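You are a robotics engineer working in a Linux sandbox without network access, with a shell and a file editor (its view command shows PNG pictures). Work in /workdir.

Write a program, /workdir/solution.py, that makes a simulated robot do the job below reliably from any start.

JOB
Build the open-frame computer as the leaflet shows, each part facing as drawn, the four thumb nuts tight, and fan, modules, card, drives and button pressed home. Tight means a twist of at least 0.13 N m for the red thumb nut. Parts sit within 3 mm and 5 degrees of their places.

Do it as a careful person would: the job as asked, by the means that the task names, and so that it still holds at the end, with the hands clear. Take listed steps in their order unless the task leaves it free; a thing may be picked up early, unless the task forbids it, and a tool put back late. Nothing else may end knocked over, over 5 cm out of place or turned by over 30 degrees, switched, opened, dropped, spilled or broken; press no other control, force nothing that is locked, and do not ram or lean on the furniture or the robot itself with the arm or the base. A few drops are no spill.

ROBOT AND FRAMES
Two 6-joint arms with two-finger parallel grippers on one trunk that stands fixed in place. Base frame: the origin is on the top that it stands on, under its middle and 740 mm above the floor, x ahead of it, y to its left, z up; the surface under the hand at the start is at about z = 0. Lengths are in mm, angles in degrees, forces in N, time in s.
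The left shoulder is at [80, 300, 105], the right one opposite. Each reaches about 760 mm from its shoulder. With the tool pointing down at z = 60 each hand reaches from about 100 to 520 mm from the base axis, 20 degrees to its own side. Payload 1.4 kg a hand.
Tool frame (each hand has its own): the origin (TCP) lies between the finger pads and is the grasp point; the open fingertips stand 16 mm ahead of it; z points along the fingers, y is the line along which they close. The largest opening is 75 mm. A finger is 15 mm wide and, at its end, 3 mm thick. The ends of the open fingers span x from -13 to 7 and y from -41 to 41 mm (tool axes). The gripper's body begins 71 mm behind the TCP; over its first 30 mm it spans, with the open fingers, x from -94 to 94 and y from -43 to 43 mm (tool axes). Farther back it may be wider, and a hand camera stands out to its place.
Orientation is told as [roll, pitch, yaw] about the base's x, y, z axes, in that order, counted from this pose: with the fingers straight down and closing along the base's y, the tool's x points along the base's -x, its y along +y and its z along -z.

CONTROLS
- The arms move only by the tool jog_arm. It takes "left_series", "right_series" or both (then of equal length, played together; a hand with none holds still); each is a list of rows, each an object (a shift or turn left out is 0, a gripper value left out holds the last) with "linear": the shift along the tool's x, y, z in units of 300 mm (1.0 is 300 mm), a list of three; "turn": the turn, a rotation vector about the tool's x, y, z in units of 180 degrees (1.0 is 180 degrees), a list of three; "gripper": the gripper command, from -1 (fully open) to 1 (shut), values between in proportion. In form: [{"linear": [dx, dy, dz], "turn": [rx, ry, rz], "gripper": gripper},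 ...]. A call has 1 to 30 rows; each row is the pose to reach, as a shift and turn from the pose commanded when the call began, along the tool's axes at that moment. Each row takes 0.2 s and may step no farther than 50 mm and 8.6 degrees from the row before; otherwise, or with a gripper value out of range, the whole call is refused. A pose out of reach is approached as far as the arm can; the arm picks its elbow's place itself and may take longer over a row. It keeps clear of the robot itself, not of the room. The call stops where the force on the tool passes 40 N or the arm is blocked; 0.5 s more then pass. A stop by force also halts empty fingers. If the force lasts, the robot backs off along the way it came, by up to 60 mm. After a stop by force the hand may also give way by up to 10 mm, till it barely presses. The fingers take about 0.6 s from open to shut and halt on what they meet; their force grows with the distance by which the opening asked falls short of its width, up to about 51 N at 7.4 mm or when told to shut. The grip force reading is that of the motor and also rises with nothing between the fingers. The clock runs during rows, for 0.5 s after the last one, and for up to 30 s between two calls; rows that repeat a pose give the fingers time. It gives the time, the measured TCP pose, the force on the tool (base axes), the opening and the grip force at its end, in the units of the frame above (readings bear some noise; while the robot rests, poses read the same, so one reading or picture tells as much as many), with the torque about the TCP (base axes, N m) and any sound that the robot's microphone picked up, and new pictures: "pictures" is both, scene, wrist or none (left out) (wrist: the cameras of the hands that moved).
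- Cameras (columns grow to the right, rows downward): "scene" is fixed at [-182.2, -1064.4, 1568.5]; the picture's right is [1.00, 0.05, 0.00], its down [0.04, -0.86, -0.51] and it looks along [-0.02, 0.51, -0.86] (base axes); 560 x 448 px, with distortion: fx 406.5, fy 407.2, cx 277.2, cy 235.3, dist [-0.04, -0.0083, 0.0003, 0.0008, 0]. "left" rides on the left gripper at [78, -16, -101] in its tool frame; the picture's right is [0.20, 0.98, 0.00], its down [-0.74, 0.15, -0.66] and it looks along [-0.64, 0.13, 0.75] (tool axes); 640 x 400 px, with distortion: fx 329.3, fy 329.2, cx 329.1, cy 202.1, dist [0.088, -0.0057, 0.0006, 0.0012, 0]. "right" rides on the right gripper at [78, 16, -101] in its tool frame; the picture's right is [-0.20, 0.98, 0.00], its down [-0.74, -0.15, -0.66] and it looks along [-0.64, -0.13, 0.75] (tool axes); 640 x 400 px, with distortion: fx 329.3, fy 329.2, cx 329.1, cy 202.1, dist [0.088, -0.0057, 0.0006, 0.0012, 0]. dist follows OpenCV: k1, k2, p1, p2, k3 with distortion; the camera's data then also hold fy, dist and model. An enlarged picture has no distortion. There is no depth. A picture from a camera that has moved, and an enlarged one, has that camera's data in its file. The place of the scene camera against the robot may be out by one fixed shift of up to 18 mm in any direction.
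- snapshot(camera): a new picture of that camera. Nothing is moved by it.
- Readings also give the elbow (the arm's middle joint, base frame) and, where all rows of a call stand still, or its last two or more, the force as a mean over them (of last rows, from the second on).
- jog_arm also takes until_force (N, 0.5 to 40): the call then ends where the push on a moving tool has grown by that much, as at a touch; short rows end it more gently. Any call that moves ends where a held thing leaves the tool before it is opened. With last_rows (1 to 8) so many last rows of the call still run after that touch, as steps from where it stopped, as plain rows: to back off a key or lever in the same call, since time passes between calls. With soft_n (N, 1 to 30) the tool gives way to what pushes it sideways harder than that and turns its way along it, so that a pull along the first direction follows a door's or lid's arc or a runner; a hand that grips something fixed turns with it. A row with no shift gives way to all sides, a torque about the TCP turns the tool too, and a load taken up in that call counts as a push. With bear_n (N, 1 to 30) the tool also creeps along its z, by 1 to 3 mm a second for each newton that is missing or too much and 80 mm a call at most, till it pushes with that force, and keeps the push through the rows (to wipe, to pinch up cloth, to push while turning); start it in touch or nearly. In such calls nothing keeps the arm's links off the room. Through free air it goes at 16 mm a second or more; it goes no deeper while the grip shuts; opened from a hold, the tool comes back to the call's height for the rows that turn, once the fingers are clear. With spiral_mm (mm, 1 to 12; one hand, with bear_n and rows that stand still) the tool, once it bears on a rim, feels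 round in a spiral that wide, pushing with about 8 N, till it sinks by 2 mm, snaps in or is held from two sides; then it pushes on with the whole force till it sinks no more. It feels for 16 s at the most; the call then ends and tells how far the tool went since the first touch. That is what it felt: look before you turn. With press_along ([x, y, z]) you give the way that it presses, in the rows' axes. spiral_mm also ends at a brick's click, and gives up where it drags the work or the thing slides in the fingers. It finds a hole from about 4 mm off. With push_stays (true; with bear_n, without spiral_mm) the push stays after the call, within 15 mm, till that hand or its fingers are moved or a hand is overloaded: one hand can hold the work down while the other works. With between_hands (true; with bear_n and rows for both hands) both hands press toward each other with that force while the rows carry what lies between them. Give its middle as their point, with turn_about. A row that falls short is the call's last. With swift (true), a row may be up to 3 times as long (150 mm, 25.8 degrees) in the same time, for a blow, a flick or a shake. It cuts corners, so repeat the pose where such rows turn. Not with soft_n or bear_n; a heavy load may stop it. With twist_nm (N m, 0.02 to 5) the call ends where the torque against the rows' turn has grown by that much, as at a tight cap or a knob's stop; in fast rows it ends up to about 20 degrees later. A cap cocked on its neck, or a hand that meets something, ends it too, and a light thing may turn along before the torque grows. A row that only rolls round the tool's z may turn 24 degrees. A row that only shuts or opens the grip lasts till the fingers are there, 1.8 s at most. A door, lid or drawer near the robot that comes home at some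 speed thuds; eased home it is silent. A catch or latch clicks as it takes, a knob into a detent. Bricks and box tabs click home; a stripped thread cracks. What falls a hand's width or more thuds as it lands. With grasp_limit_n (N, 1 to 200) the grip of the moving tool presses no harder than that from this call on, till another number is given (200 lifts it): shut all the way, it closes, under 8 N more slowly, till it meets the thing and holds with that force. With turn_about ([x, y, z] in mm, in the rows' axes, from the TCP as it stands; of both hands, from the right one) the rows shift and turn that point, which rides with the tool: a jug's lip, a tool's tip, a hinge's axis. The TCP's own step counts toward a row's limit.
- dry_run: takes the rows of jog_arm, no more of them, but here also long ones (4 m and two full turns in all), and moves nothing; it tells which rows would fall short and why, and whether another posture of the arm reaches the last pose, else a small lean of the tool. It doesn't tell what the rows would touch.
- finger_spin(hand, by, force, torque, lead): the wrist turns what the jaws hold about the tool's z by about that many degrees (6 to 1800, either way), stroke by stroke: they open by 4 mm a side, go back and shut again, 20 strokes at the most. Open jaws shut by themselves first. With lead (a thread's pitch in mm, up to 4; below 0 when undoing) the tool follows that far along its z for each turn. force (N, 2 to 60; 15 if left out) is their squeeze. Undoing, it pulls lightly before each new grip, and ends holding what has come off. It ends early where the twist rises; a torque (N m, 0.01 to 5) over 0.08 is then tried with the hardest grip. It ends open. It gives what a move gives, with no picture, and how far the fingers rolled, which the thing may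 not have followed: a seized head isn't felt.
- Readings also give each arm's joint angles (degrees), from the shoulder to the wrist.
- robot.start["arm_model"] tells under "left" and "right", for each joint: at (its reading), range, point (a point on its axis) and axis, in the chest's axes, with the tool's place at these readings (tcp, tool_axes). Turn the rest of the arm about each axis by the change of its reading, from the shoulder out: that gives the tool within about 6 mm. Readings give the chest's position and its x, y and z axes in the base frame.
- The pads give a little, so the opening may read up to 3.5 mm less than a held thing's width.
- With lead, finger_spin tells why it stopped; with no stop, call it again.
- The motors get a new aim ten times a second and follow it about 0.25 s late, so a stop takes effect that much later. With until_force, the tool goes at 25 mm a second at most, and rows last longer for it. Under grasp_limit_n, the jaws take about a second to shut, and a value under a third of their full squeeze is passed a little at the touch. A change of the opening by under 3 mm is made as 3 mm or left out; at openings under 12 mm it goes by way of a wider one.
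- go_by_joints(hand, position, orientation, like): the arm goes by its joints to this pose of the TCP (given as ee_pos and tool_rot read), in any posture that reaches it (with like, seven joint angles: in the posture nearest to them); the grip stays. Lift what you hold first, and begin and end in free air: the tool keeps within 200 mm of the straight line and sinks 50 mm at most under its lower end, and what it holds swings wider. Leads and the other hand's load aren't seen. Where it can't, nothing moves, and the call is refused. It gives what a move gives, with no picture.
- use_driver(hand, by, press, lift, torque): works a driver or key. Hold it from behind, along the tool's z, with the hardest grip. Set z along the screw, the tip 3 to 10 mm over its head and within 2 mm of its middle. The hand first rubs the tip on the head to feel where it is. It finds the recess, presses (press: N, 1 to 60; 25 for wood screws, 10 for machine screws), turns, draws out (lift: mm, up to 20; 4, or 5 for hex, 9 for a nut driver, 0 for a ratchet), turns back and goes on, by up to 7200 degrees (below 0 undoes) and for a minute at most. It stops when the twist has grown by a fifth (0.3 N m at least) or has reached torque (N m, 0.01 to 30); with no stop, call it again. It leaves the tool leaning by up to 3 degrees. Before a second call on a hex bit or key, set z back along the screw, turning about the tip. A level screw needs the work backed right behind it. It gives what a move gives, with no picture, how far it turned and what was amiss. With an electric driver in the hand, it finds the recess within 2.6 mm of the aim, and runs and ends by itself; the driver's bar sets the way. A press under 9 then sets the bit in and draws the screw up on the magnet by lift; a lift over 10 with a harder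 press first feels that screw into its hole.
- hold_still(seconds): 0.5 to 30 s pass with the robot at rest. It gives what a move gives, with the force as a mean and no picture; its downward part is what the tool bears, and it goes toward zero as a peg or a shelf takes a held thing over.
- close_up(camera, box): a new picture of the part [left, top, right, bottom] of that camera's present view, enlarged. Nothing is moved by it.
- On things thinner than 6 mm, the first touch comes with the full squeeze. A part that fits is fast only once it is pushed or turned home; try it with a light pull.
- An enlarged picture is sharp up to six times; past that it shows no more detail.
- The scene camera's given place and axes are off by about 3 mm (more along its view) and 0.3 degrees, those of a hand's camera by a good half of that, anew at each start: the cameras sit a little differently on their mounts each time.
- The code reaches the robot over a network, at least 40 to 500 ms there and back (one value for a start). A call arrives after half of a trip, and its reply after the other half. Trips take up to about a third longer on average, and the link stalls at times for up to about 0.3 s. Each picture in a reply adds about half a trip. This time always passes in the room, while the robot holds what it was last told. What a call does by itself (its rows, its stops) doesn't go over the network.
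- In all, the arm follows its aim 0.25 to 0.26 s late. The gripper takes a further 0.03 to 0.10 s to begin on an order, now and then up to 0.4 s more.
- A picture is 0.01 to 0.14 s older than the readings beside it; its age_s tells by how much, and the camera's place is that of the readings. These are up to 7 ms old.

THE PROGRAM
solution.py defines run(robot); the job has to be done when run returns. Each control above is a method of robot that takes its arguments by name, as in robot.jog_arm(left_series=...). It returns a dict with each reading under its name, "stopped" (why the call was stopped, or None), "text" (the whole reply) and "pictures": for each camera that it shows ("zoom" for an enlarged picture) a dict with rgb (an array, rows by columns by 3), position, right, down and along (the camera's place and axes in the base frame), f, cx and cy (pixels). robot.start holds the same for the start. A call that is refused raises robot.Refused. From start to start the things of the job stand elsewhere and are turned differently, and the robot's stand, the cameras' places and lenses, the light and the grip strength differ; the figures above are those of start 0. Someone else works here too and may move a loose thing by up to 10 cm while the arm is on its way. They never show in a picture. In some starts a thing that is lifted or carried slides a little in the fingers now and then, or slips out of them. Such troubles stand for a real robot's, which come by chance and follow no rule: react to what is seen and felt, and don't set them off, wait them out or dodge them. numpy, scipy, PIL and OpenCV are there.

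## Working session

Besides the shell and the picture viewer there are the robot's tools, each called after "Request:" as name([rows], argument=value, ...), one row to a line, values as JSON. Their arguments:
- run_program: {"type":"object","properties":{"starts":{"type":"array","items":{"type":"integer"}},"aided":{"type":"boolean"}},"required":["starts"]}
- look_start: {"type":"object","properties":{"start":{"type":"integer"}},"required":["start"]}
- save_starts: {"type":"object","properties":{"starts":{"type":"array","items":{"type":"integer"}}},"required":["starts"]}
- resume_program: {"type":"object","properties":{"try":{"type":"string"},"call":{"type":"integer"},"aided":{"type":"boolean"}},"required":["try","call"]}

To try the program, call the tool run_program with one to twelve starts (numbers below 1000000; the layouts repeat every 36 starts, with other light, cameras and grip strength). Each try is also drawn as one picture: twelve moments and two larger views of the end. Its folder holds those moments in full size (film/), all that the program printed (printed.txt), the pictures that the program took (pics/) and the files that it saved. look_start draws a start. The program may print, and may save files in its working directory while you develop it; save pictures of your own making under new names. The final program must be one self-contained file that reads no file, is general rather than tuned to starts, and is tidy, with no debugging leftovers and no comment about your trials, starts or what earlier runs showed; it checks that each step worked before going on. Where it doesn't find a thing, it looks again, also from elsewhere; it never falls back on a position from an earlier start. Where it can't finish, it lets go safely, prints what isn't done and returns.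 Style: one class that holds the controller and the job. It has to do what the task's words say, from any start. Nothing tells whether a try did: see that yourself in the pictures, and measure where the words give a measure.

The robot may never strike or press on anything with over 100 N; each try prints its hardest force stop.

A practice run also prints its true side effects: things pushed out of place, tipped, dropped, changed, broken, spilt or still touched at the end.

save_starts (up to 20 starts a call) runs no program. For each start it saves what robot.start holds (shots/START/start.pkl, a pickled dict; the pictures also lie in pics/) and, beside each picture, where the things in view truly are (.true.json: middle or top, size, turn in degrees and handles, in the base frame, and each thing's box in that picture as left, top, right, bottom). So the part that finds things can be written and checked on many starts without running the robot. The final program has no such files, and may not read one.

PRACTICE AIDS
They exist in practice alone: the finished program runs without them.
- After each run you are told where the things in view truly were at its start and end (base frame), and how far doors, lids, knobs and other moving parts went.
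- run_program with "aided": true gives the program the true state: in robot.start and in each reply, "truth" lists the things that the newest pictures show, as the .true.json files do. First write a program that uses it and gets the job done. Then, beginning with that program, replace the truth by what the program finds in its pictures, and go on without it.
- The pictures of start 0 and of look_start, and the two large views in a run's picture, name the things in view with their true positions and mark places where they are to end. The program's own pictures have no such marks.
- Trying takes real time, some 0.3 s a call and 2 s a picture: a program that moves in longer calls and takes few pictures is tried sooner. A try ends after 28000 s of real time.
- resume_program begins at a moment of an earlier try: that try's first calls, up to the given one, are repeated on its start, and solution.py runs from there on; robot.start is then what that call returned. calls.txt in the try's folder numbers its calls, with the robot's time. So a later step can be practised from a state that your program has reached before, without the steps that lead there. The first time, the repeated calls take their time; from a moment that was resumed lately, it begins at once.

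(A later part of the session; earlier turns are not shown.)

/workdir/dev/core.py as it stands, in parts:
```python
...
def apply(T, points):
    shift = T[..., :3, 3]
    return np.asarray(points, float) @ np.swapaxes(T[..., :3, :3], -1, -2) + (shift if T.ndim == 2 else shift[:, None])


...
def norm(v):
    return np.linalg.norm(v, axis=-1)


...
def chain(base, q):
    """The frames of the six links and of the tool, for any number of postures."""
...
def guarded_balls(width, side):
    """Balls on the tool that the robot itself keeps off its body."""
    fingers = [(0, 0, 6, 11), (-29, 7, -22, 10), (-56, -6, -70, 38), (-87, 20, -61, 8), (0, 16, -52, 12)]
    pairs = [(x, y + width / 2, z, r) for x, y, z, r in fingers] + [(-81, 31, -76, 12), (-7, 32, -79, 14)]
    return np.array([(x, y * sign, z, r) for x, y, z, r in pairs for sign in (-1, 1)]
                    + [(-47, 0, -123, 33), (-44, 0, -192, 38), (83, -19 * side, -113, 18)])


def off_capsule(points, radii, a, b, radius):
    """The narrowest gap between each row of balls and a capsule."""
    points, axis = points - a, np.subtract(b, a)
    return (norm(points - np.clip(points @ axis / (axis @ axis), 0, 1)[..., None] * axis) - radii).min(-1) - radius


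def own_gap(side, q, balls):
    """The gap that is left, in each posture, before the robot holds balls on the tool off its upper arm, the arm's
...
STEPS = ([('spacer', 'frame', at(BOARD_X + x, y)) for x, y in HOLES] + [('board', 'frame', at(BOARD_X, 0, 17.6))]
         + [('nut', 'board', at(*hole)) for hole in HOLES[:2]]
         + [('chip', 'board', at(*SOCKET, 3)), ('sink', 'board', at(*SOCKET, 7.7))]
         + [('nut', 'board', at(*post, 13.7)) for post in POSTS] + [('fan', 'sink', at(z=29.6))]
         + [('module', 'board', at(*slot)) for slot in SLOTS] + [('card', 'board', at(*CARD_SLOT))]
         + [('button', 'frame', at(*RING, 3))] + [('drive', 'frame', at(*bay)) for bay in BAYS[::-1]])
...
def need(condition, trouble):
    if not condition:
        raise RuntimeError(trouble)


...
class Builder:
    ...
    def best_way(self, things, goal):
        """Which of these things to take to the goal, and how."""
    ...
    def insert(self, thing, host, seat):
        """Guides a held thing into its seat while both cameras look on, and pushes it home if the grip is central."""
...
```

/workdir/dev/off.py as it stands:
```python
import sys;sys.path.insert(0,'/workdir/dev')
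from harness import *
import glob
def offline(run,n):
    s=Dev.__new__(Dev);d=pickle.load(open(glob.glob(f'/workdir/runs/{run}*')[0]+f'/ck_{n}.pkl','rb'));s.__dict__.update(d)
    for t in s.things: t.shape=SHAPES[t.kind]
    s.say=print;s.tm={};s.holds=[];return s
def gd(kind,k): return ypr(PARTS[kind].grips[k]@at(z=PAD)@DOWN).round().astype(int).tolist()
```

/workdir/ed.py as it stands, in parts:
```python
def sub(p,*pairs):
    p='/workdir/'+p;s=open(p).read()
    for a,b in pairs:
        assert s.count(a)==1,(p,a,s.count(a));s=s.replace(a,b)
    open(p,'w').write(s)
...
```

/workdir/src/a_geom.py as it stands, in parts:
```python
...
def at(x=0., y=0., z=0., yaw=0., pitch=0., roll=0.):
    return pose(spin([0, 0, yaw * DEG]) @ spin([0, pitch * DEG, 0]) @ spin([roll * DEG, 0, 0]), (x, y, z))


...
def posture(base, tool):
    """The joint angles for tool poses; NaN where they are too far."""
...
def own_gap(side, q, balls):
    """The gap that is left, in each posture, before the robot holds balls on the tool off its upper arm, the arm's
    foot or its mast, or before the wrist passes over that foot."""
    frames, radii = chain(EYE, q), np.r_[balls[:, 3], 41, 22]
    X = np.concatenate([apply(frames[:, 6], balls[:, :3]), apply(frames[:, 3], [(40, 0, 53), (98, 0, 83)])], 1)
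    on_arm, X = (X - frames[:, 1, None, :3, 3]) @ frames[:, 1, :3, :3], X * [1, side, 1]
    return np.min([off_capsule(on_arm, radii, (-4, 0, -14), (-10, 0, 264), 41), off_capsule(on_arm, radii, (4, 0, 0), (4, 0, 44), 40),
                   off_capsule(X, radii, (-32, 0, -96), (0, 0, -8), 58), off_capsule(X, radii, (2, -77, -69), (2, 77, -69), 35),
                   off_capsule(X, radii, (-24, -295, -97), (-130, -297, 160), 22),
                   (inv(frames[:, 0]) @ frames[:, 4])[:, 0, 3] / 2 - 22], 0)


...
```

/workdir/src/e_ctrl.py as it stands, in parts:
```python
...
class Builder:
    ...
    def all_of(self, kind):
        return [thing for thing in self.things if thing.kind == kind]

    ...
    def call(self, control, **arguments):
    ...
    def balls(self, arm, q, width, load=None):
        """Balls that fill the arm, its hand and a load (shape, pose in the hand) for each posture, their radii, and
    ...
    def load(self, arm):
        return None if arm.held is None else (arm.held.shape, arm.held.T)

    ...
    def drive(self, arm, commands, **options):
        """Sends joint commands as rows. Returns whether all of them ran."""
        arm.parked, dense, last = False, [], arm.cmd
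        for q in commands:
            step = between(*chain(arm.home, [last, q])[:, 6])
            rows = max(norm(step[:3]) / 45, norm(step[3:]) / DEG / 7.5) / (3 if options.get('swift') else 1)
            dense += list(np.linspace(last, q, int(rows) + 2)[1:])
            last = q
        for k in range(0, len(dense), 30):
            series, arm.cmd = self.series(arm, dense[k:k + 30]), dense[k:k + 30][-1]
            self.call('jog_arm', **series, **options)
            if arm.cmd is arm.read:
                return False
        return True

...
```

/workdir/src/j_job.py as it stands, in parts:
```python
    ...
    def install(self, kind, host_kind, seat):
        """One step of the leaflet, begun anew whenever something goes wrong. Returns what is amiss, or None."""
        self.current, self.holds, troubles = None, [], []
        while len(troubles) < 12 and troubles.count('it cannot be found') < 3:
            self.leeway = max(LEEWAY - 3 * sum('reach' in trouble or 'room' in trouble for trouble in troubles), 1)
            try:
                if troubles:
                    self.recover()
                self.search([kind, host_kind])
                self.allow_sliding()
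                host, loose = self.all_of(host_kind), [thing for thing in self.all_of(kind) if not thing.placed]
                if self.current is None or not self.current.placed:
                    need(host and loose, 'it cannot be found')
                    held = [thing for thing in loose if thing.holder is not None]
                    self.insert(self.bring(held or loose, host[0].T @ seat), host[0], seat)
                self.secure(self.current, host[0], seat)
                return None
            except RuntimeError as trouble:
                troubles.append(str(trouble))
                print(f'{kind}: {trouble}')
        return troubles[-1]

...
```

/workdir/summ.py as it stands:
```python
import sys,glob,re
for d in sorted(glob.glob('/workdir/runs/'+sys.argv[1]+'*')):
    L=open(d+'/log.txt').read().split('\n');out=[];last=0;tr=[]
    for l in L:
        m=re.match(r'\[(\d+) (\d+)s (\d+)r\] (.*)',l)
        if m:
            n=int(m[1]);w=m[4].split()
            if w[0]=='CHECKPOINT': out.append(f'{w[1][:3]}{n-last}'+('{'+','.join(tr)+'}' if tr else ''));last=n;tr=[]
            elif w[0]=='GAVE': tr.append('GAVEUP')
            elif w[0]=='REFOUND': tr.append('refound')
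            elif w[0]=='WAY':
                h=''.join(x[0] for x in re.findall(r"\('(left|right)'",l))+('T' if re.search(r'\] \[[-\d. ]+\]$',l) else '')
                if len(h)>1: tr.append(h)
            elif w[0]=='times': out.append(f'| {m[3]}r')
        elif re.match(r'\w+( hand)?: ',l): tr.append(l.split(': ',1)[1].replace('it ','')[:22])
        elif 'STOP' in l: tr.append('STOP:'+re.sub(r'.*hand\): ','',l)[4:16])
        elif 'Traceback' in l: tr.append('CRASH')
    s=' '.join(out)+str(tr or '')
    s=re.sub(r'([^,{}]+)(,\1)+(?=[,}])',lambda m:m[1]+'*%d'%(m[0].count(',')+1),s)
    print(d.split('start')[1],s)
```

Request:
run_program(starts=[79,81,82,84,85,86], aided=true)

```text
start 79: the program ran to its end; ended at 2824 s after 1609 calls; force stops 0; side effects: none; picture: runs/051_start79/film.png
truly, at the start (base frame, mm): open frame middle [313.0, 90.0, 23.0], turned -90.0 degrees; green motherboard middle [310.0, 387.0, 36.0], turned -88.0 degrees; white spacer middle [443.0, 173.0, 8.0], turned -28.0 degrees; heat sink middle [427.0, -256.0, 18.0], turned -167.0 degrees; heat sink fan middle [114.0, 480.0, 8.0], turned -70.0 degrees; ram module middle [537.0, 351.0, 21.0], turned -69.0 degrees; ram module middle [573.0, 365.0, 21.0], turned -69.0 degrees; graphics card middle [412.0, -392.0, 42.0], turned -125.0 degrees; solid-state drive middle [297.0, 570.0, 54.0], turned -112.0 degrees; solid-state drive middle [312.0, 607.0, 54.0], turned -112.0 degrees; start button middle [427.0, -154.0, 12.0], turned 178.0 degrees; card stand middle [414.0, -394.0, 8.0], turned -125.0 degrees; module stand middle [555.0, 358.0, 5.0], turned -69.0 degrees; drive stand middle [304.0, 589.0, 11.0], turned -112.0 degrees; computer leaflet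 middle [625.0, 32.0, 133.0], turned -91.0 degrees
truly, at the end (base frame, mm): open frame middle [313.0, 90.0, 23.0], turned -90.0 degrees; green motherboard middle [312.0, 143.0, 48.0], turned -90.0 degrees; white spacer middle [389.0, 48.0, 24.0], turned 95.0 degrees; cpu chip middle [320.0, 121.0, 39.0], turned -90.0 degrees; heat sink middle [319.0, 120.0, 59.0], turned -90.0 degrees; red thumb nut middle [320.0, 66.0, 58.0], turned 64.0 degrees; red thumb nut middle [390.0, 48.0, 44.0], turned -123.0 degrees; heat sink fan middle [319.0, 120.0, 79.0], turned -180.0 degrees; ram module middle [270.0, 127.0, 51.0], turned -90.0 degrees; graphics card middle [323.0, 212.0, 72.0], turned -90.0 degrees; solid-state drive middle [353.0, -3.0, 66.0], turned -90.0 degrees; solid-state drive middle [353.0, -43.0, 66.0], turned -90.0 degrees; start button middle [258.0, -23.0, 30.0], turned -118.0 degrees; motherboard rest middle [310.0, 387.0, 10.0], turned -88.0 degrees; drive stand middle [305.0, 589.0, 11.0], turned -112.0 degrees; card stand middle [414.0, -394.0, 8.0], turned -125.0 degrees

start 81: the program ran to its end; ended at 2732 s after 1592 calls; force stops 0; side effects: none; picture: runs/051_start81/film.png
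truly, at the start (base frame, mm): open frame middle [311.0, -62.0, 23.0], turned -92.0 degrees; green motherboard middle [299.0, 255.0, 36.0], turned -91.0 degrees; white spacer middle [412.0, -362.0, 8.0], turned 95.0 degrees; white spacer middle [485.0, -377.0, 8.0], turned 161.0 degrees; cpu chip middle [335.0, -283.0, 16.0], turned -91.0 degrees; heat sink middle [382.0, -461.0, 18.0], turned 173.0 degrees; red thumb nut middle [440.0, -300.0, 10.0], turned -112.0 degrees; heat sink fan middle [469.0, 439.0, 8.0], turned 143.0 degrees; ram module middle [447.0, 265.0, 21.0], turned -105.0 degrees; ram module middle [483.0, 255.0, 21.0], turned -105.0 degrees; graphics card middle [276.0, -576.0, 42.0], turned -117.0 degrees; solid-state drive middle [343.0, 448.0, 54.0], turned -78.0 degrees; solid-state drive middle [334.0, 487.0, 54.0], turned -78.0 degrees; module stand middle [465.0, 260.0, 5.0], turned -105.0 degrees; chip stand middle [335.0, -283.0, 7.0], turned -91.0 degrees; drive stand middle [338.0, 468.0, 11.0], turned -78.0 degrees
truly, at the end (base frame, mm): open frame middle [311.0, -62.0, 23.0], turned -92.0 degrees; green motherboard middle [312.0, -9.0, 48.0], turned -92.0 degrees; heat sink middle [319.0, -32.0, 59.0], turned -92.0 degrees; red thumb nut middle [387.0, -106.0, 44.0], turned -140.0 degrees; heat sink fan middle [319.0, -32.0, 79.0], turned -2.0 degrees; ram module middle [250.0, -23.0, 51.0], turned -92.0 degrees; ram module middle [270.0, -24.0, 51.0], turned -92.0 degrees; graphics card middle [325.0, 59.0, 72.0], turned -92.0 degrees; solid-state drive middle [347.0, -196.0, 66.0], turned -92.0 degrees; solid-state drive middle [348.0, -156.0, 66.0], turned -92.0 degrees; drive stand middle [342.0, 472.0, 11.0], turned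 -72.0 degrees; card stand middle [279.0, -579.0, 8.0], turned -117.0 degrees; chip stand middle [335.0, -283.0, 7.0], turned -91.0 degrees; motherboard rest middle [299.0, 255.0, 10.0], turned -91.0 degrees; module stand middle [468.0, 260.0, 5.0], turned -105.0 degrees

start 82: the program ran to its end; ended at 2783 s after 1761 calls; force stops 0; side effects: none; picture: runs/051_start82/film.png
truly, at the start (base frame, mm): open frame middle [313.0, 90.0, 23.0], turned -90.0 degrees; green motherboard middle [312.0, 395.0, 36.0], turned -90.0 degrees; white spacer middle [478.0, -85.0, 8.0], turned -11.0 degrees; white spacer middle [441.0, -87.0, 8.0], turned -65.0 degrees; white spacer middle [491.0, 106.0, 8.0], turned -80.0 degrees; red thumb nut middle [474.0, -137.0, 10.0], turned -85.0 degrees; heat sink fan middle [156.0, 396.0, 8.0], turned 162.0 degrees; ram module middle [464.0, 413.0, 21.0], turned -77.0 degrees; ram module middle [501.0, 422.0, 21.0], turned -77.0 degrees; graphics card middle [234.0, -365.0, 42.0], turned -61.0 degrees; solid-state drive middle [355.0, 562.0, 54.0], turned -97.0 degrees; solid-state drive middle [360.0, 601.0, 54.0], turned -97.0 degrees; start button middle [387.0, -213.0, 12.0], turned 166.0 degrees; module stand middle [482.0, 418.0, 5.0], turned -77.0 degrees; card stand middle [237.0, -364.0, 8.0], turned -61.0 degrees; drive stand middle [358.0, 581.0, 11.0], turned -97.0 degrees
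truly, at the end (base frame, mm): open frame middle [313.0, 90.0, 23.0], turned -90.0 degrees; green motherboard middle [312.0, 143.0, 48.0], turned -90.0 degrees; white spacer middle [389.0, 49.0, 24.0], turned -21.0 degrees; heat sink middle [320.0, 122.0, 59.0], turned 90.0 degrees; red thumb nut middle [390.0, 48.0, 44.0], turned 175.0 degrees; red thumb nut middle [320.0, 66.0, 58.0], turned 124.0 degrees; heat sink fan middle [320.0, 122.0, 79.0], turned -180.0 degrees; graphics card middle [323.0, 212.0, 72.0], turned -90.0 degrees; solid-state drive middle [353.0, -3.0, 66.0], turned -90.0 degrees; solid-state drive middle [353.0, -43.0, 66.0], turned -90.0 degrees; motherboard rest middle [312.0, 395.0, 10.0], turned -90.0 degrees; card stand middle [237.0, -365.0, 8.0], turned -60.0 degrees; drive stand middle [358.0, 582.0, 11.0], turned -96.0 degrees; module stand middle [485.0, 418.0, 5.0], turned -77.0 degrees

start 84: the program ran to its end; ended at 3080 s after 1711 calls; force stops 0; side effects: none; picture: runs/051_start84/film.png
truly, at the start (base frame, mm): open frame middle [320.0, 246.0, 23.0], turned -90.0 degrees; green motherboard middle [251.0, 546.0, 36.0], turned -95.0 degrees; white spacer middle [492.0, 74.0, 8.0], turned -99.0 degrees; heat sink middle [477.0, -124.0, 18.0], turned 153.0 degrees; red thumb nut middle [446.0, 95.0, 10.0], turned 118.0 degrees; heat sink fan middle [103.0, 690.0, 8.0], turned -95.0 degrees; ram module middle [403.0, 561.0, 21.0], turned -76.0 degrees; ram module middle [440.0, 570.0, 21.0], turned -76.0 degrees; graphics card middle [228.0, -246.0, 42.0], turned -86.0 degrees; solid-state drive middle [421.0, 697.0, 54.0], turned -93.0 degrees; solid-state drive middle [423.0, 737.0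, 54.0], turned -93.0 degrees; start button middle [464.0, 341.0, 12.0], turned 33.0 degrees; computer leaflet middle [633.0, 315.0, 133.0], turned -90.0 degrees; module stand middle [421.0, 566.0, 5.0], turned -76.0 degrees; drive stand middle [422.0, 717.0, 11.0], turned -93.0 degrees
truly, at the end (base frame, mm): open frame middle [320.0, 247.0, 23.0], turned -90.0 degrees; green motherboard middle [320.0, 299.0, 48.0], turned -90.0 degrees; white spacer middle [398.0, 205.0, 24.0], turned -86.0 degrees; heat sink middle [328.0, 276.0, 59.0], turned 90.0 degrees; red thumb nut middle [397.0, 204.0, 44.0], turned -61.0 degrees; red thumb nut middle [328.0, 222.0, 58.0], turned -85.0 degrees; heat sink fan middle [328.0, 276.0, 79.0], turned -180.0 degrees; ram module middle [258.0, 283.0, 51.0], turned -90.0 degrees; graphics card middle [331.0, 368.0, 72.0], turned -90.0 degrees; solid-state drive middle [360.0, 154.0, 66.0], turned -90.0 degrees; solid-state drive middle [360.0, 113.0, 66.0], turned -90.0 degrees; motherboard rest middle [251.0, 546.0, 10.0], turned -95.0 degrees; card stand middle [232.0, -247.0, 8.0], turned -86.0 degrees; module stand middle [422.0, 565.0, 5.0], turned -76.0 degrees; drive stand middle [423.0, 720.0, 11.0], turned -93.0 degrees

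start 85: the program ran to its end; ended at 2733 s after 1689 calls; force stops 0; side effects: none; picture: runs/051_start85/film.png
truly, at the start (base frame, mm): open frame middle [349.0, 84.0, 23.0], turned -86.0 degrees; green motherboard middle [307.0, 399.0, 36.0], turned -92.0 degrees; white spacer middle [488.0, -184.0, 8.0], turned 37.0 degrees; cpu chip middle [388.0, -155.0, 16.0], turned -67.0 degrees; heat sink middle [367.0, -302.0, 18.0], turned -74.0 degrees; heat sink fan middle [162.0, 424.0, 8.0], turned -135.0 degrees; ram module middle [432.0, 405.0, 21.0], turned -92.0 degrees; ram module middle [470.0, 404.0, 21.0], turned -92.0 degrees; graphics card middle [199.0, -369.0, 42.0], turned -118.0 degrees; solid-state drive middle [418.0, 566.0, 54.0], turned -101.0 degrees; solid-state drive middle [426.0, 606.0, 54.0], turned -101.0 degrees; start button middle [103.0, -81.0, 12.0], turned 172.0 degrees; module stand middle [451.0, 405.0, 5.0], turned -92.0 degrees; chip stand middle [388.0, -155.0, 7.0], turned -67.0 degrees; card stand middle [201.0, -371.0, 8.0], turned -118.0 degrees; computer leaflet middle [604.0, 66.0, 133.0], turned -94.0 degrees
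truly, at the end (base frame, mm): open frame middle [349.0, 84.0, 23.0], turned -85.0 degrees; green motherboard middle [344.0, 137.0, 48.0], turned -85.0 degrees; white spacer middle [430.0, 48.0, 24.0], turned 70.0 degrees; cpu chip middle [353.0, 116.0, 39.0], turned -86.0 degrees; heat sink middle [355.0, 115.0, 59.0], turned 94.0 degrees; red thumb nut middle [429.0, 49.0, 44.0], turned -42.0 degrees; red thumb nut middle [358.0, 61.0, 58.0], turned 156.0 degrees; heat sink fan middle [355.0, 115.0, 79.0], turned 94.0 degrees; ram module middle [284.0, 116.0, 51.0], turned -86.0 degrees; ram module middle [303.0, 118.0, 51.0], turned -85.0 degrees; graphics card middle [350.0, 206.0, 72.0], turned -86.0 degrees; solid-state drive middle [396.0, -5.0, 66.0], turned -85.0 degrees; solid-state drive middle [399.0, -45.0, 66.0], turned -85.0 degrees; card stand middle [201.0, -371.0, 8.0], turned -118.0 degrees; motherboard rest middle [307.0, 399.0, 10.0], turned -92.0 degrees; drive stand middle [422.0, 587.0, 11.0], turned -101.0 degrees

start 86: the program ran to its end; ended at 2139 s after 1221 calls; force stops 0; side effects: none; picture: runs/051_start86/film.png
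truly, at the start (base frame, mm): open frame middle [300.0, -124.0, 23.0], turned -16.0 degrees; green motherboard middle [280.0, 140.0, 36.0], turned -92.0 degrees; white spacer middle [519.0, -491.0, 8.0], turned 45.0 degrees; white spacer middle [371.0, -367.0, 8.0], turned 149.0 degrees; heat sink middle [379.0, -505.0, 18.0], turned -70.0 degrees; red thumb nut middle [456.0, -297.0, 10.0], turned 120.0 degrees; red thumb nut middle [438.0, -368.0, 10.0], turned 68.0 degrees; ram module middle [518.0, 127.0, 21.0], turned -57.0 degrees; ram module middle [549.0, 148.0, 21.0], turned -57.0 degrees; graphics card middle [311.0, -639.0, 42.0], turned -90.0 degrees; solid-state drive middle [363.0, 315.0, 54.0], turned -115.0 degrees; solid-state drive middle [380.0, 351.0, 54.0], turned -115.0 degrees; drive stand middle [371.0, 333.0, 11.0], turned -115.0 degrees; chip stand middle [300.0, -371.0, 7.0], turned -96.0 degrees; computer leaflet middle [625.0, -222.0, 133.0], turned -90.0 degrees; module stand middle [533.0, 138.0, 5.0], turned -57.0 degrees
truly, at the end (base frame, mm): open frame middle [300.0, -124.0, 23.0], turned -16.0 degrees; green motherboard middle [249.0, -110.0, 48.0], turned -16.0 degrees; white spacer middle [318.0, -209.0, 24.0], turned 53.0 degrees; heat sink middle [271.0, -108.0, 59.0], turned -15.0 degrees; red thumb nut middle [325.0, -123.0, 58.0], turned -170.0 degrees; red thumb nut middle [361.0, -61.0, 44.0], turned -95.0 degrees; red thumb nut middle [220.0, -93.0, 58.0], turned 116.0 degrees; heat sink fan middle [271.0, -108.0, 79.0], turned 165.0 degrees; ram module middle [516.0, 126.0, 21.0], turned -57.0 degrees; ram module middle [253.0, -155.0, 51.0], turned -16.0 degrees; graphics card middle [311.0, -639.0, 42.0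], turned -90.0 degrees; solid-state drive middle [363.0, 315.0, 54.0], turned -115.0 degrees; solid-state drive middle [380.0, 351.0, 54.0], turned -115.0 degrees; start button middle [219.0, -307.0, 12.0], turned -121.0 degrees; chip stand middle [299.0, -371.0, 7.0], turned -96.0 degrees; motherboard rest middle [280.0, 140.0, 10.0], turned -92.0 degrees
  r = _umath_linalg.det(a, signature=signature)
```

```bash
cd /workdir; python summ.py 051 | cut -c1-420
```

```text
79 sur148 spa57 spa53 spa53 spa45 boa62 nut154 nut147 chi51 sin57 nut145 nut156 fan79 mod50 mod48 car130{rlrl} but53 dri59 dri54 | 2482r
81 sur148 spa41 spa44 spa59 spa46 boa62 nut155 nut152 chi45 sin59 nut151 nut141 fan51 mod53 mod49 car47 but60 dri73{STOP:arm was bloc} dri148{STOP:arm was bloc} | 2485r
82 sur148 spa60 spa51 spa58 spa63 boa67 nut170 nut158 chi63{STOP:held thing l} sin59 nut167 nut199{is not where was seen*2} fan47 mod63 mod68 car134{rlrl} but59 dri64 dri56 | 2483r
84 sur148 spa55 spa62 spa47 spa50 boa50 nut164 nut151 chi55 sin67 nut152 nut148 fan101 mod90 mod70 car123{rlrl,no way to the other ha,lrl} but65 dri51 dri54 | 2589r
85 sur148 spa47 spa61 spa51 spa60 boa56 nut155 nut170 chi50 sin64 nut144 nut237{the fingers missed it,no way to it*6,the fingers missed it,no way to it*3} fan43 mod56 mod49 car121{rlr} but53 dri51 dri65 | 2498r
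86 sur148 spa58 spa48 spa60 spa68 boa53 nut162 nut141 chi47 sin47 nut138 nut139 fan59 | 1936r['STOP:arm was bloc', 'CRASH']
```

```bash
cd /workdir && awk '/WAY module/{p=1} p' runs/051_start86/log.txt | grep -v "^ *[~^]" | cut -c1-200 | head -50; echo; awk '/DONE sink/{p=1} /DONE fan/{p=0} p' runs/051_start85/log.txt | awk '/DONE nut/{p=1} p' | grep -v turned | cut -c1-170 | head -60
```

```text
[1168 2052s 1866r] WAY module [561. 139. -57.] 4.8 [('left', 100, [0, 0, 26, 0, -20, 0])] 
[1187 2084s 1878r]     poised [-0.   0.2 -1.7  0.4 -0.6  0.2] w 20.0 v311
[1188 2086s 1879r]     shut [-0.2  0.7 -1.9  0.2 -0.6  0.2] w 5.9 v311
[1192 2090s 1883r]     stand [0.46 0.  ] [561.8 138.   24.5 -58.   -0.5   0. ] 
[1211 2124s 1917r]   settled module [ 0.57 -0.21 10.78  0.36 -0.44  0.06] F [-1.7, 4.1, -1.5] w 5.9 v321
[1214 2127s 1922r]   dipped module [-0.16 -0.41  6.89  0.55 -0.08  0.06] F [-1.7, 3.5, 1.9] w 5.9 v323
[1217 2132s 1928r]   felt module [-0.11 -0.38  5.46  0.79  0.07  0.06] F [-2.4, 6.4, 0.7] w 5.9 v325
  STOP 1218 jog_arm stopped in row 11 (left hand): the arm was blocked; the commanded pose is now the measured one
  KEY 1218 heard snap
[1220 2136s 1934r]   down module [-0.16 -0.28 -0.37  1.51  0.36  0.01] F [0.2, -1.4, 3.2] w 5.9 v327
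Traceback (most recent call last):
  File "/workdir/dev/harness.py", line 114, in job
    if s.install(*st) is not None: break
  File "/workdir/dev/harness.py", line 107, in install
    r=super().install(kind,host,seat);t=s.current;H=s.all_of(host)[0].T@seat
  File "/workdir/dev/core.py", line 2233, in install
    self.insert(self.bring(held or loose, host[0].T @ seat), host[0], seat)
  File "/workdir/dev/core.py", line 2070, in insert
    self.release(arm)
  File "/workdir/dev/core.py", line 1901, in release
    self.withdraw(arm, BACK)
  File "/workdir/dev/core.py", line 1797, in withdraw
    self.drive(arm, posture(arm.home, np.array([chain(arm.home, arm.cmd)[6] @ at(z=-back) for back in np.linspace(4, distance + 5, 6)])))
  File "/workdir/dev/core.py", line 1180, in drive
    step = between(*chain(arm.home, [last, q])[:, 6])
  File "/workdir/dev/core.py", line 56, in between
    return np.r_[D[:3, 3], Rotation.from_matrix(D[:3, :3]).as_rotvec()]
  File "scipy/spatial/transform/_rotation.pyx", line 1159, in scipy.spatial.transform._rotation.Rotation.from_matrix
numpy.linalg.LinAlgError: SVD did not converge
[1221 2139s 1936r] times {'go_by_joints': 51, 'close_up': 178, 'jog_arm': 842, 'dry_run': 16, 'snapshot': 52, 'route': 17, 'fit': 187}

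[1006 1631s 1588r] DONE nut est [ 0.04 -0.04  0.29  0.13 -0.02  0.56] true [array([  0.59,  -4.42,   0.12, 141.17])] False
[1006 1631s 1588r] CHECKPOINT nut
[1006 1631s 1589r] WAY nut [  67. -174.   52.] 2.2 [('left', 172, [0, 0, 16, -165, -30, 0])] 
  KEY 1016 left hand out of reach, approached as far as the arm can row 3 (row 3: the arm would meet the robot's body; short by 3.0 mm and 0.0 degrees)
  # 1016 left hand out of reach, approached as far as the arm can: row 3 (row 3: the arm would meet the robot's body; short by 3.0 mm and 0.0 degrees)
  KEY 1018 left hand out of reach, approached as far as the arm can row 1 (row 1: the arm would meet the robot's body; short by 22.0 mm and 1.0 degrees)
  # 1018 left hand out of reach, approached as far as the arm can: row 1 (row 1: the arm would meet the robot's body; short by 22.0 mm and 1.0 degrees)
[1018 1648s 1596r]     poised [ -0.4   2.8 -11.2  -0.3  -0.4  -0.3] w 34.0 v266
  KEY 1019 left hand out of reach, approached as far as the arm can row 1 (row 1: the arm would meet the robot's body; short by 14.0 mm and 1.0 degrees)
  # 1019 left hand out of reach, approached as far as the arm can: row 1 (row 1: the arm would meet the robot's body; short by 14.0 mm and 1.0 degrees)
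  KEY 1021 left hand out of reach, approached as far as the arm can row 1 (row 1: the arm would meet the robot's body; short by 22.0 mm and 1.0 degrees)
  # 1021 left hand out of reach, approached as far as the arm can: row 1 (row 1: the arm would meet the robot's body; short by 22.0 mm and 1.0 degrees)
[1021 1650s 1597r]     poised [ -1.    2.9 -11.3  -0.3  -0.5  -0.3] w 34.0 v267
[1021 1650s 1597r]     shut [ -1.    2.9 -11.3  -0.3  -0.5  -0.3] w 34.0 v267
nut: the fingers missed it
[1025 1656s 1600r] WAY nut [  67. -174.   52.] 4.2 [('left', 294, [0, 0, 15, -30, 20, 0])] 
  KEY 1027 left hand would fall short row 25, 26, 27, 28 (row 25: the arm would meet the robot's body; short by 8.0 mm and 0.0 degrees; no clear posture reaches the last 
  # 1027 left hand would fall short: row 25, 26, 27, 28 (row 25: the arm would meet the robot's body; short by 8.0 mm and 0.0 degrees; no clear posture reaches the last p
  KEY 1028 left hand would fall short row 27, 28, 29, 30 (row 27: the arm would meet the robot's body; short by 5.0 mm and 0.0 degrees; no clear posture reaches the last 
  # 1028 left hand would fall short: row 27, 28, 29, 30 (row 27: the arm would meet the robot's body; short by 5.0 mm and 0.0 degrees; no clear posture reaches the last p
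  KEY 1029 left hand would fall short row 26, 27, 28 (row 26: the arm would meet the robot's body; short by 5.0 mm and 0.0 degrees; no clear posture reaches the last pose
  # 1029 left hand would fall short: row 26, 27, 28 (row 26: the arm would meet the robot's body; short by 5.0 mm and 0.0 degrees; no clear posture reaches the last pose 
  KEY 1030 left hand would fall short row 23, 24 (row 23: the arm would meet the robot's body; short by 12.0 mm and 0.0 degrees; no clear posture reaches the last pose fr
  # 1030 left hand would fall short: row 23, 24 (row 23: the arm would meet the robot's body; short by 12.0 mm and 0.0 degrees; no clear posture reaches the last pose fro
nut: no way to it
[1032 1666s 1608r] WAY nut [  67. -174.   52.] 4.5 [('left', 133, [0, 0, 16, 150, -30, 0])] 
  KEY 1034 left hand would fall short row 23, 24, 25, 26, 27, 28, 29, 30 (row 23: the arm would meet the robot's body; short by 5.0 mm and 0.0 degrees; no clear posture r
  # 1034 left hand would fall short: row 23, 24, 25, 26, 27, 28, 29, 30 (row 23: the arm would meet the robot's body; short by 5.0 mm and 0.0 degrees; no clear posture re
  KEY 1035 left hand would fall short row 25, 26, 27, 28, 29, 30 (row 25: the arm would meet the robot's body; short by 3.0 mm and 0.0 degrees; no clear posture reaches t
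  # 1035 left hand would fall short: row 25, 26, 27, 28, 29, 30 (row 25: the arm would meet the robot's body; short by 3.0 mm and 0.0 degrees; no clear posture reaches th
  KEY 1036 left hand would fall short row 25, 26, 27, 28, 29, 30 (row 25: the arm would meet the robot's body; short by 3.0 mm and 0.0 degrees; no clear posture reaches t
  # 1036 left hand would fall short: row 25, 26, 27, 28, 29, 30 (row 25: the arm would meet the robot's body; short by 3.0 mm and 0.0 degrees; no clear posture reaches th
  KEY 1037 left hand would fall short row 25, 26, 27, 28, 29, 30 (row 25: the arm would meet the robot's body; short by 3.0 mm and 0.0 degrees; no clear posture reaches t
  # 1037 left hand would fall short: row 25, 26, 27, 28, 29, 30 (row 25: the arm would meet the robot's body; short by 3.0 mm and 0.0 degrees; no clear posture reaches th
nut: no way to it
[1039 1673s 1612r] WAY nut [  67. -174.   52.] 6.8 [('left', 159, [0, 0, 16, 180, -30, 0])] 
nut: no way to it
[1046 1679s 1616r] WAY nut [  67. -174.   52.] 7.8 [('left', 292, [0, 0, 14, -30, 0, 0])] 
  KEY 1048 left hand would fall short row 24, 25, 26, 27, 28, 29, 30 (row 24: the arm would meet the robot's body; short by 4.0 mm and 2.0 degrees; no clear posture reach
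  # 1048 left hand would fall short: row 24, 25, 26, 27, 28, 29, 30 (row 24: the arm would meet the robot's body; short by 4.0 mm and 2.0 degrees; no clear posture reache
  KEY 1049 left hand would fall short row 24, 25, 26, 27, 28, 29, 30 (row 24: the arm would meet the robot's body; short by 4.0 mm and 1.0 degrees; no clear posture reach
  # 1049 left hand would fall short: row 24, 25, 26, 27, 28, 29, 30 (row 24: the arm would meet the robot's body; short by 4.0 mm and 1.0 degrees; no clear posture reache
  KEY 1050 left hand would fall short row 25, 26, 27, 28, 29, 30 (row 25: the arm would meet the robot's body; short by 4.0 mm and 1.0 degrees; no clear posture reaches t
  # 1050 left hand would fall short: row 25, 26, 27, 28, 29, 30 (row 25: the arm would meet the robot's body; short by 4.0 mm and 1.0 degrees; no clear posture reaches th
  KEY 1051 left hand would fall short row 21, 22, 23, 24, 25, 26, 27, 28 (row 21: the arm would meet the robot's body; short by 4.0 mm and 4.0 degrees; no clear posture r
  # 1051 left hand would fall short: row 21, 22, 23, 24, 25, 26, 27, 28 (row 21: the arm would meet the robot's body; short by 4.0 mm and 4.0 degrees; no clear posture re
nut: no way to it
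[1053 1688s 1633r] WAY nut [  67. -174.   52.] 9.3 [('left', 296, [0, 0, 16, -30, 40, 0])] 
  KEY 1055 left hand would fall short row 25, 26, 27, 28, 29, 30 (row 25: the arm would meet the robot's body; short by 5.0 mm and 0.0 degrees; no clear posture reaches t
  # 1055 left hand would fall short: row 25, 26, 27, 28, 29, 30 (row 25: the arm would meet the robot's body; short by 5.0 mm and 0.0 degrees; no clear posture reaches th
  KEY 1056 left hand would fall short row 25, 26, 27, 28, 29, 30 (row 25: the arm would meet the robot's body; short by 5.0 mm and 0.0 degrees; no clear posture reaches t
  # 1056 left hand would fall short: row 25, 26, 27, 28, 29, 30 (row 25: the arm would meet the robot's body; short by 5.0 mm and 0.0 degrees; no clear posture reaches th
  KEY 1057 left hand would fall short row 26, 27, 28 (row 26: the arm would meet the robot's body; short by 7.0 mm and 0.0 degrees; no clear posture reaches the last pose
  # 1057 left hand would fall short: row 26, 27, 28 (row 26: the arm would meet the robot's body; short by 7.0 mm and 0.0 degrees; no clear posture reaches the last pose 
  KEY 1058 left hand would fall short row 25, 26, 27, 28 (row 25: the arm would meet the robot's body; short by 9.0 mm and 0.0 degrees; no clear posture reaches the last 
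  # 1058 left hand would fall short: row 25, 26, 27, 28 (row 25: the arm would meet the robot's body; short by 9.0 mm and 0.0 degrees; no clear posture reaches the last p
nut: no way to it
[1060 1701s 1646r] WAY nut [  67. -174.   52.] 10.2 [('left', 146, [0, 0, 16, 165, -30, 0])] 
  KEY 1062 left hand would fall short row 24, 25, 26, 27, 28, 29, 30 (row 24: the arm would meet the robot's body; short by 3.0 mm and 0.0 degrees; no clear posture reach
  # 1062 left hand would fall short: row 24, 25, 26, 27, 28, 29, 30 (row 24: the arm would meet the robot's body; short by 3.0 mm and 0.0 degrees; no clear posture reache
```

```bash
cd /workdir && awk '/DONE sink/{p=1} /DONE fan/{p=0} p' runs/051_start85/log.txt | grep "WAY nut\|^nut" | cut -c1-120 | tail -12; cat > /tmp/t.py <<'E'
import sys;sys.path.insert(0,'/workdir/dev')
from off import *
D=pickle.load(open('runs/051_start85/log.pkl','rb'))
def parts(side,q,balls):
    frames, radii = chain(EYE, q), np.r_[balls[:, 3], 41, 22]
    X = np.concatenate([apply(frames[:, 6], balls[:, :3]), apply(frames[:, 3], [(40, 0, 53), (98, 0, 83)])], 1)*[1,side,1]
    F=np.stack([(frames[:, link] @ np.r_[p, 1.])[:, :3] for link, p, _ in ARM_BALLS], 1)*[1,side,1]
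    return np.round([own_gap(side,q,balls)[0],off_capsule(X, radii, (-32, -600, -96), (0, -600, -8), 58)[0],off_capsule(X, radii, (2, -677, -69), (2, -523, -69), 35)[0],off_capsule(X, radii, (-24, -295, -97), (-130, -297, 160), 22)[0],
      off_capsule(F, np.array([r for _,_,r in ARM_BALLS]), (-24, -295, -97), (-130, -297, 160), 22)[0]],1)
for c in D['calls']:
    if 1012<c['n']<1024 or 1066<c['n']<1085:
        a=c['arms'][0];print(c['n'],c['control'][:3],a['synced'],a['read'].round(),parts(1,a['read'][None],guarded_balls(a['w'],1)),parts(1,a['cmd'][None],guarded_balls(a['w'],1))[:3])
E
python /tmp/t.py | cut -c1-170
```

```text
nut: no way to it
[1060 1701s 1646r] WAY nut [  67. -174.   52.] 10.2 [('left', 146, [0, 0, 16, 165, -30, 0])] 
nut: no way to it
[1067 1712s 1657r] WAY nut [  67. -174.   52.] 12.4 [('left', 172, [0, 0, 16, -165, -30, 0])] 
nut: the fingers missed it
[1085 1738s 1677r] WAY nut [  67. -174.   52.] 12.7 [('left', 293, [0, 0, 15, -30, 10, 0])] 
nut: no way to it
[1092 1754s 1697r] WAY nut [  67. -174.   52.] 13.9 [('left', 132, [0, 0, 16, 150, -40, 0])] 
nut: no way to it
[1099 1766s 1708r] WAY nut [  67. -174.   52.] 15.3 [('left', 295, [0, 0, 15, -30, 30, 0])] 
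nut: no way to it
[1106 1780s 1723r] WAY nut [  67. -174.   52.] 16.7 [('left', 184, [0, 0, 16, -150, -40, 0])] 
1014 jog True [-84.  28.  -0.  37. -15.  23.] [ 71.3  38.7  22.   71.3 106.7] [71.4 37.7 20.3]
1016 jog False [-84.  29.  -0.  35. -15.  23.] [ 68.1  31.6  17.5  68.1 104.3] [68.1 31.6 17.5]
1018 jog False [-84.  29.  -0.  35. -15.  23.] [ 68.2  31.3  17.   68.2 104.2] [68.2 31.3 17. ]
1019 jog False [-84.  29.  -0.  35. -15.  23.] [ 68.3  31.2  16.7  68.3 104.3] [68.3 31.2 16.7]
1021 jog False [-84.  29.  -0.  35. -15.  23.] [ 68.2  31.1  16.5  68.2 104.2] [68.2 31.1 16.5]
1022 jog False [-84.  29.  -0.  35. -15.  23.] [ 68.2  31.   16.4  68.2 104.2] [68.2 31.1 16.5]
1023 jog False [-84.  26.  -0.  40. -15.  23.] [ 73.6  48.7  32.2  73.6 110.2] [86.3 64.2 44.7]
1067 jog True [-78.  11. -17.  73. -16.  30.] [ 99.2 190.6 189.9  99.2 185.9] [100.7 190.6 191.1]
1068 go_ True [-78.  11. -17.  73. -16.  30.] [ 99.5 190.7 190.1  99.5 186. ] [100.7 190.6 191.1]
1070 jog True [-83.  25.  -0.  40. -15.  24.] [ 78.4  50.6  36.6  78.4 113.1] [79.2 51.3 36.1]
1071 jog True [-83.  25.  -0.  40. -15.  24.] [ 78.4  51.9  33.8  78.4 113.2] [79.2 52.7 33.6]
1074 jog True [-84.  28.   0.  36. -15.  23.] [ 70.1  37.9  21.6  70.1 106.3] [72.  37.9 20.4]
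1076 jog False [-84.  29.   0.  35. -15.  23.] [ 68.2  32.1  17.9  68.2 104.5] [68.2 32.1 17.9]
1078 jog False [-84.  29.  -0.  35. -15.  23.] [ 68.5  31.8  17.6  68.5 104.6] [68.5 31.8 17.6]
1079 jog False [-84.  29.  -0.  35. -15.  23.] [ 68.4  31.7  17.4  68.4 104.5] [68.4 31.7 17.4]
1081 jog False [-84.  29.  -0.  35. -15.  23.] [ 68.2  31.5  17.   68.2 104.3] [68.2 31.5 17. ]
1082 jog False [-84.  29.  -0.  35. -15.  23.] [ 68.2  31.4  16.9  68.2 104.3] [68.2 31.5 17. ]
1083 jog False [-84.  26.  -0.  40. -15.  24.] [ 75.3  48.4  32.1  75.3 110.8] [86.6 64.4 45.1]
1084 jog False [-84.  26.  -1.  40. -15.  24.] [ 75.9  48.7  33.2  75.9 111. ] [75.3 48.1 32.3]
```

```bash
cd /workdir && python - <<'E'
from ed import *
sub('src/a_geom.py',
("""                   off_capsule(X, radii, (-24, -295, -97), (-130, -297, 160), 22),
""","""                   off_capsule(X, radii, (-32, -600, -96), (0, -600, -8), 72), off_capsule(X, radii, (2, -677, -69), (2, -523, -69), 50),
                   off_capsule(X, radii, (-24, -295, -97), (-130, -297, 160), 22),
"""),
("""before the robot holds balls on the tool off its upper arm, the arm's
    foot or its mast, or before the wrist passes over that foot.""","""before the robot holds balls on the tool off its upper arm, either
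    arm's foot or its mast, or before the wrist passes over its own foot."""))
sub('src/h_hand.py',
("""            self.drive(arm, posture(arm.home, np.array([chain(arm.home, arm.cmd)[6] @ at(z=-back) for back in np.linspace(4, distance + 5, 6)])))
            arm.cmd = arm.read
""","""            rows = [dict(linear=[0, 0, -back / 300]) for back in np.linspace(4, distance + 5, 6).tolist()]
            self.call('jog_arm', **{arm.name + '_series': rows})
            arm.cmd, arm.parked = arm.read, False
"""))
sub('src/e_ctrl.py',
("""        arm.parked, dense, last = False, [], arm.cmd
""","""        need(np.isfinite(commands).all(), 'the move is out of reach')
        arm.parked, dense, last = False, [], arm.cmd
"""))
sub('src/j_job.py',("len(troubles) < 12","len(troubles) < 20"),
("""            except RuntimeError as trouble:
                troubles""","""            except (RuntimeError, ValueError) as trouble:
                troubles"""),
("""            except RuntimeError as trouble:
                print(f'{arm.name}""","""            except (RuntimeError, ValueError) as trouble:
                print(f'{arm.name}"""))
E
./mk.sh; grep -n "def posture" -A28 src/a_geom.py | cut -c1-150; cat > /tmp/t.py <<'E'
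import sys;sys.path.insert(0,'/workdir/dev')
from off import *
s=offline('051_start85',1006);t=[t for t in s.all_of('nut') if not t.placed][0];goal=s.all_of('board')[0].T@STEPS[10][2]
for s.leeway in (8,5,2):
    w,_=s.best_way([t],goal);print(s.leeway,round(w.cost,1),[(a.name,gd('nut',k)) for a,k in w.holds],w.spot is None)
s=offline('048_start87',515);t=[t for t in s.all_of('spacer') if not t.placed][0];goal=s.all_of('frame')[0].T@STEPS[3][2]
for s.leeway in (8,5,2):
    w,_=s.best_way([t],goal);print(s.leeway,round(w.cost,1),[(a.name,gd('spacer',k)) for a,k in w.holds],w.spot is None)
E
python /tmp/t.py
```

```text
111:def posture(base, tool):
112-    """The joint angles for tool poses; NaN where they are too far."""
113-    T = inv(base) @ tool @ inv(FLANGE)
114-    x, y, z = np.moveaxis(T[..., :3, 3], -1, 0)
115-    swing = np.arctan2(y, x)
116-    c, s = np.cos(swing)[..., None], np.sin(swing)[..., None]
117-    out, across = c * T[..., 0, :3] + s * T[..., 1, :3], c * T[..., 1, :3] - s * T[..., 0, :3]
118-    pitch = np.arctan2(-T[..., 2, 0], out[..., 0])
119-    pitch = np.where(pitch < -2, pitch + 2 * np.pi, pitch)
120-    r, h = np.hypot(x, y) - 20 - 74 * np.cos(pitch), z + 74 * np.sin(pitch)
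121-    d, upper, fore = np.hypot(r, h), 264, np.hypot(245, 60)
122-    with np.errstate(invalid='ignore'):
123-        shoulder = np.pi / 2 - np.arctan2(h, r) - np.arccos((upper ** 2 + d * d - fore ** 2) / (2 * upper * d))
124-        elbow = np.pi / 2 + np.arctan2(60, 245) - np.arccos((upper ** 2 + fore ** 2 - d * d) / (2 * upper * fore))
125-    return np.stack([swing, shoulder, elbow, pitch - shoulder - elbow, np.arcsin(np.clip(across[..., 0], -1, 1)),
126-                     np.arctan2(-across[..., 2], across[..., 1])], -1) / DEG
127-
128-
129-def jacobian(frames, T):
130-    """The step of the frame T, riding on the tool, for a degree of each joint."""
131-    axes = np.array([frames[j][:3, axis] for j, (_, axis) in enumerate(LINKS)]) * DEG
132-    return np.c_[np.cross(axes, T[:3, 3] - frames[:6, :3, 3]) @ T[:3, :3], axes @ T[:3, :3]].T
133-
134-
135-def hand_balls(width, side):
136-    """Balls (x, y, z, radius) that fill the fingers, the gripper and its camera."""
137-    balls = []
138-    for z in (14.5, 10, 4, -3, -11, -21, -34, -49, -64):
139-        back, front, thick = (np.interp(z, [f[0] for f in FINGER], [f[k] for f in FINGER]) for k in (1, 2, 4))
8 inf [('left', [0, 0, 18, 0, -60, 0])] True
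5 inf [('left', [0, 0, 18, 0, -60, 0])] True
2 4.5 [('right', [0, 0, 15, 15, 10, 0])] True
8 inf [('left', [0, 0, 14, 0, -60, 0])] True
5 7.6 [('left', [0, 0, 12, 90, 30, 0])] True
2 6.8 [('right', [0, 0, 13, -105, -40, 0])] True
```

```bash
cd /workdir && cat dev/keep.py | head -50; cat > /tmp/t.py <<'E'
import sys;sys.path.insert(0,'/workdir/dev')
from off import *
D=pickle.load(open('runs/051_start85/log.pkl','rb'))
def parts(side,q,balls):
    frames, radii = chain(EYE, q), np.r_[balls[:, 3], 41, 22]
    X = np.concatenate([apply(frames[:, 6], balls[:, :3]), apply(frames[:, 3], [(40, 0, 53), (98, 0, 83)])], 1)*[1,side,1]
    a,b=np.array([2,-677,-69]),np.array([2,-523,-69]);P=X[0]-a;ax=b-a;d=norm(P-np.clip(P@ax/(ax@ax),0,1)[:,None]*ax)-radii
    return np.round([off_capsule(X, radii, (-32, -600, -96), (0, -600, -8), 58)[0],off_capsule(X, radii, (2, -677, -69), (2, -523, -69), 35)[0]],1),d.argmin(),(X[0,d.argmin()]+[60,300,105]).round(),radii[d.argmin()]
for c in D['calls']:
    if c['n']==1016 or 1108<c['n']<1125:
        a=c['arms'][0];print(c['n'],c['control'][:3],a['synced'],a['w'],a['read'].round(),*parts(1,a['cmd'][None],guarded_balls(a['w'],1)))
E
python /tmp/t.py | cut -c1-170
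```

```text
import sys;sys.path.insert(0,'/workdir/dev')
from harness import *
import re
def gaps(side,q,w):
    told=chain(EYE,q);hand=hand_balls(w,side);X=apply(inv(told[:,1])@told[:,6],hand[:,:3]);fl=apply(at(60,300*side,105)@told[:,6],[(-44,0,-90),(-44,0,-128)])
    return np.minimum((norm(X-np.clip(X,0,[0,0,264]))-hand[:,3]).min(1)-52,norm(fl-np.clip(fl,[-20,0,0],[-20,0,165])).min(1)-100)
def main(robot):
    b=Builder(robot);rng=np.random.default_rng(1);out=[]
    for arm in b.arms: b.sync(arm);b.slide(arm,at(-50,0,45)@b.tool(arm),15);b.park(arm)
    for arm in b.arms:
      for w,count in ((29,450),(0,120),(70,120)):
        b.go_to(arm,np.array([0,-14,0,80,0,0.]));b.set_fingers(arm,w);b.go_to(arm,np.array([0,-14,0,80,0,0.]));n=0
        while n<(count if arm.side>0 else count//2):
            az=rng.uniform(-125,110)*arm.side;r=rng.uniform(50,200);T=at(60,300*arm.side)@at(yaw=az)@at(r,0,rng.uniform(20,130),rng.uniform(0,360),rng.uniform(-45,45))@DOWN
            d=at(yaw=az)[:3,0]
            if rng.random()<.25:
                a=rng.uniform(-20,90)*arm.side;d=at(yaw=a)[:3,0];T[:2,3]=d[:2]*rng.uniform(40,130)
            q=posture(arm.home,np.array([pose(p=d*u)@T for u in np.arange(160,-20,-2.5)]));ok=np.nan_to_num(np.minimum(q-LOW,HIGH-q).min(1),nan=-9)>1
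            g=gaps(arm.side,np.nan_to_num(q),w);k=np.flatnonzero(g<45)
            if not len(k): continue
            q=q[k[0]:k[0]+30];ok=np.cumprod(ok[k[0]:k[0]+30])>0;q=q[ok];g=g[k[0]:k[0]+30][ok]
            if len(q)<12 or g.min()>12: continue
            lead=np.linspace(arm.cmd,q[0],5)[1:-1];q=q[:27]
            try: text=robot.dry_run(**b.series(arm,np.r_[lead,q]))['text']
            except robot.Refused as e: text='REFUSED '+str(e)
            out.append((arm.side,w,q,text));n+=1
      b.go_to(arm,b.parking(arm))
    pickle.dump(out,open('keep.pkl','wb'))
    for o in out[:5]: print(o[3][:500])
def first(robot,b,arm,rows):
    try: text=robot.dry_run(**b.series(arm,rows))['text']
    except robot.Refused as e: return None
    m=re.search(r'fall short: row ([\d, ]+) \(row \d+: ([^;]*); short by ([\d.]+)',text)
    return len(rows) if m is None else int(m[1].split(',')[0])-1 if 'body' in m[2] else None
def main2(robot,seed):
    b=Builder(robot);rng=np.random.default_rng(seed);out=[];t0=time.time()
    for arm in b.arms: b.sync(arm);b.slide(arm,at(-50,0,45)@b.tool(arm),15);b.park(arm)
    for arm in b.arms:
      for w,count in ((29,330),(10,120),(70,150)):
        b.go_to(arm,np.array([0,-14,0,80,0,0.]));b.set_fingers(arm,w);b.go_to(arm,np.array([0,-14,0,80,0,0.]));n=0
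        while n<count:
            az=rng.uniform(-115,105)*arm.side;lean=50 if rng.random()<.75 else 100
            T=at(60,300*arm.side)@at(yaw=az)@at(rng.uniform(50,190),0,rng.uniform(15,130 if lean<60 else 300),rng.uniform(0,360),rng.uniform(-lean,lean),rng.normal(0,4))@DOWN
            if rng.random()<.25: T[:2,3]=at(yaw=rng.uniform(-30,90)*arm.side)[:2,0]*rng.uniform(50,170)
            q=posture(arm.home,T)
            if not np.nan_to_num(np.minimum(q-LOW,HIGH-q).min(),nan=-9)>1 or not -35<gaps(arm.side,q[None],w)[0]<10: continue
            if apply(T,hand_balls(w,arm.side)[:,:3])[:,2].min()<5: continue
            mid=np.r_[q[0]*.6,-5,5,70,q[4]*.5,q[5]];rows=np.r_[np.linspace(arm.cmd,mid,5)[1:],np.linspace(mid,q,27)[1:]];k=first(robot,b,arm,rows)
            if k is None or k<5: continue
            if k==30: out.append((arm.side,w,rows[4:],None));n+=.3;continue
1016 jog False 34.0 [-84.  29.  -0.  35. -15.  23.] [31.6 17.5] 1 [  93. -168.   29.] 11.0
1109 jog True 50.2 [-85.  16.  19.  18. -10.   8.] [74.9 39.9] 0 [  52. -139.   53.] 11.0
1110 jog True 34.0 [-85.  16.  19.  18. -10.   8.] [74.2 38.3] 0 [  60. -140.   53.] 11.0
1113 jog True 34.0 [-85.  19.  18.  15.  -9.   8.] [58.  23.9] 0 [  58. -153.   38.] 11.0
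1115 jog True 34.0 [-85.  19.  18.  15.  -9.   8.] [58.3 23.8] 0 [  58. -153.   39.] 11.0
1116 jog True 34.0 [-85.  23.  16.  13.  -9.   7.] [42.2 11.8] 0 [  57. -167.   24.] 11.0
1118 jog True 34.0 [-85.  23.  16.  13.  -9.   7.] [43.1 12.5] 0 [  57. -166.   24.] 11.0
1119 jog True 34.0 [-85.  23.  16.  12. -10.   7.] [42.3 11.8] 0 [  57. -167.   23.] 11.0
1120 jog True 34.0 [-85.  23.  16.  12. -10.   7.] [42.3 11.4] 0 [  57. -167.   23.] 11.0
1121 jog True 16.5 [-85.  23.  16.  13. -10.   7.] [42.  10.4] 0 [  66. -168.   23.] 11.0
1122 jog True 16.5 [-85.  21.  15.  16. -10.   7.] [45.7  9.2] 0 [  66. -168.   40.] 11.0
1124 go_ True 16.5 [-85.  21.  15.  16. -10.   7.] [45.7  9.2] 0 [  66. -168.   40.] 11.0
```

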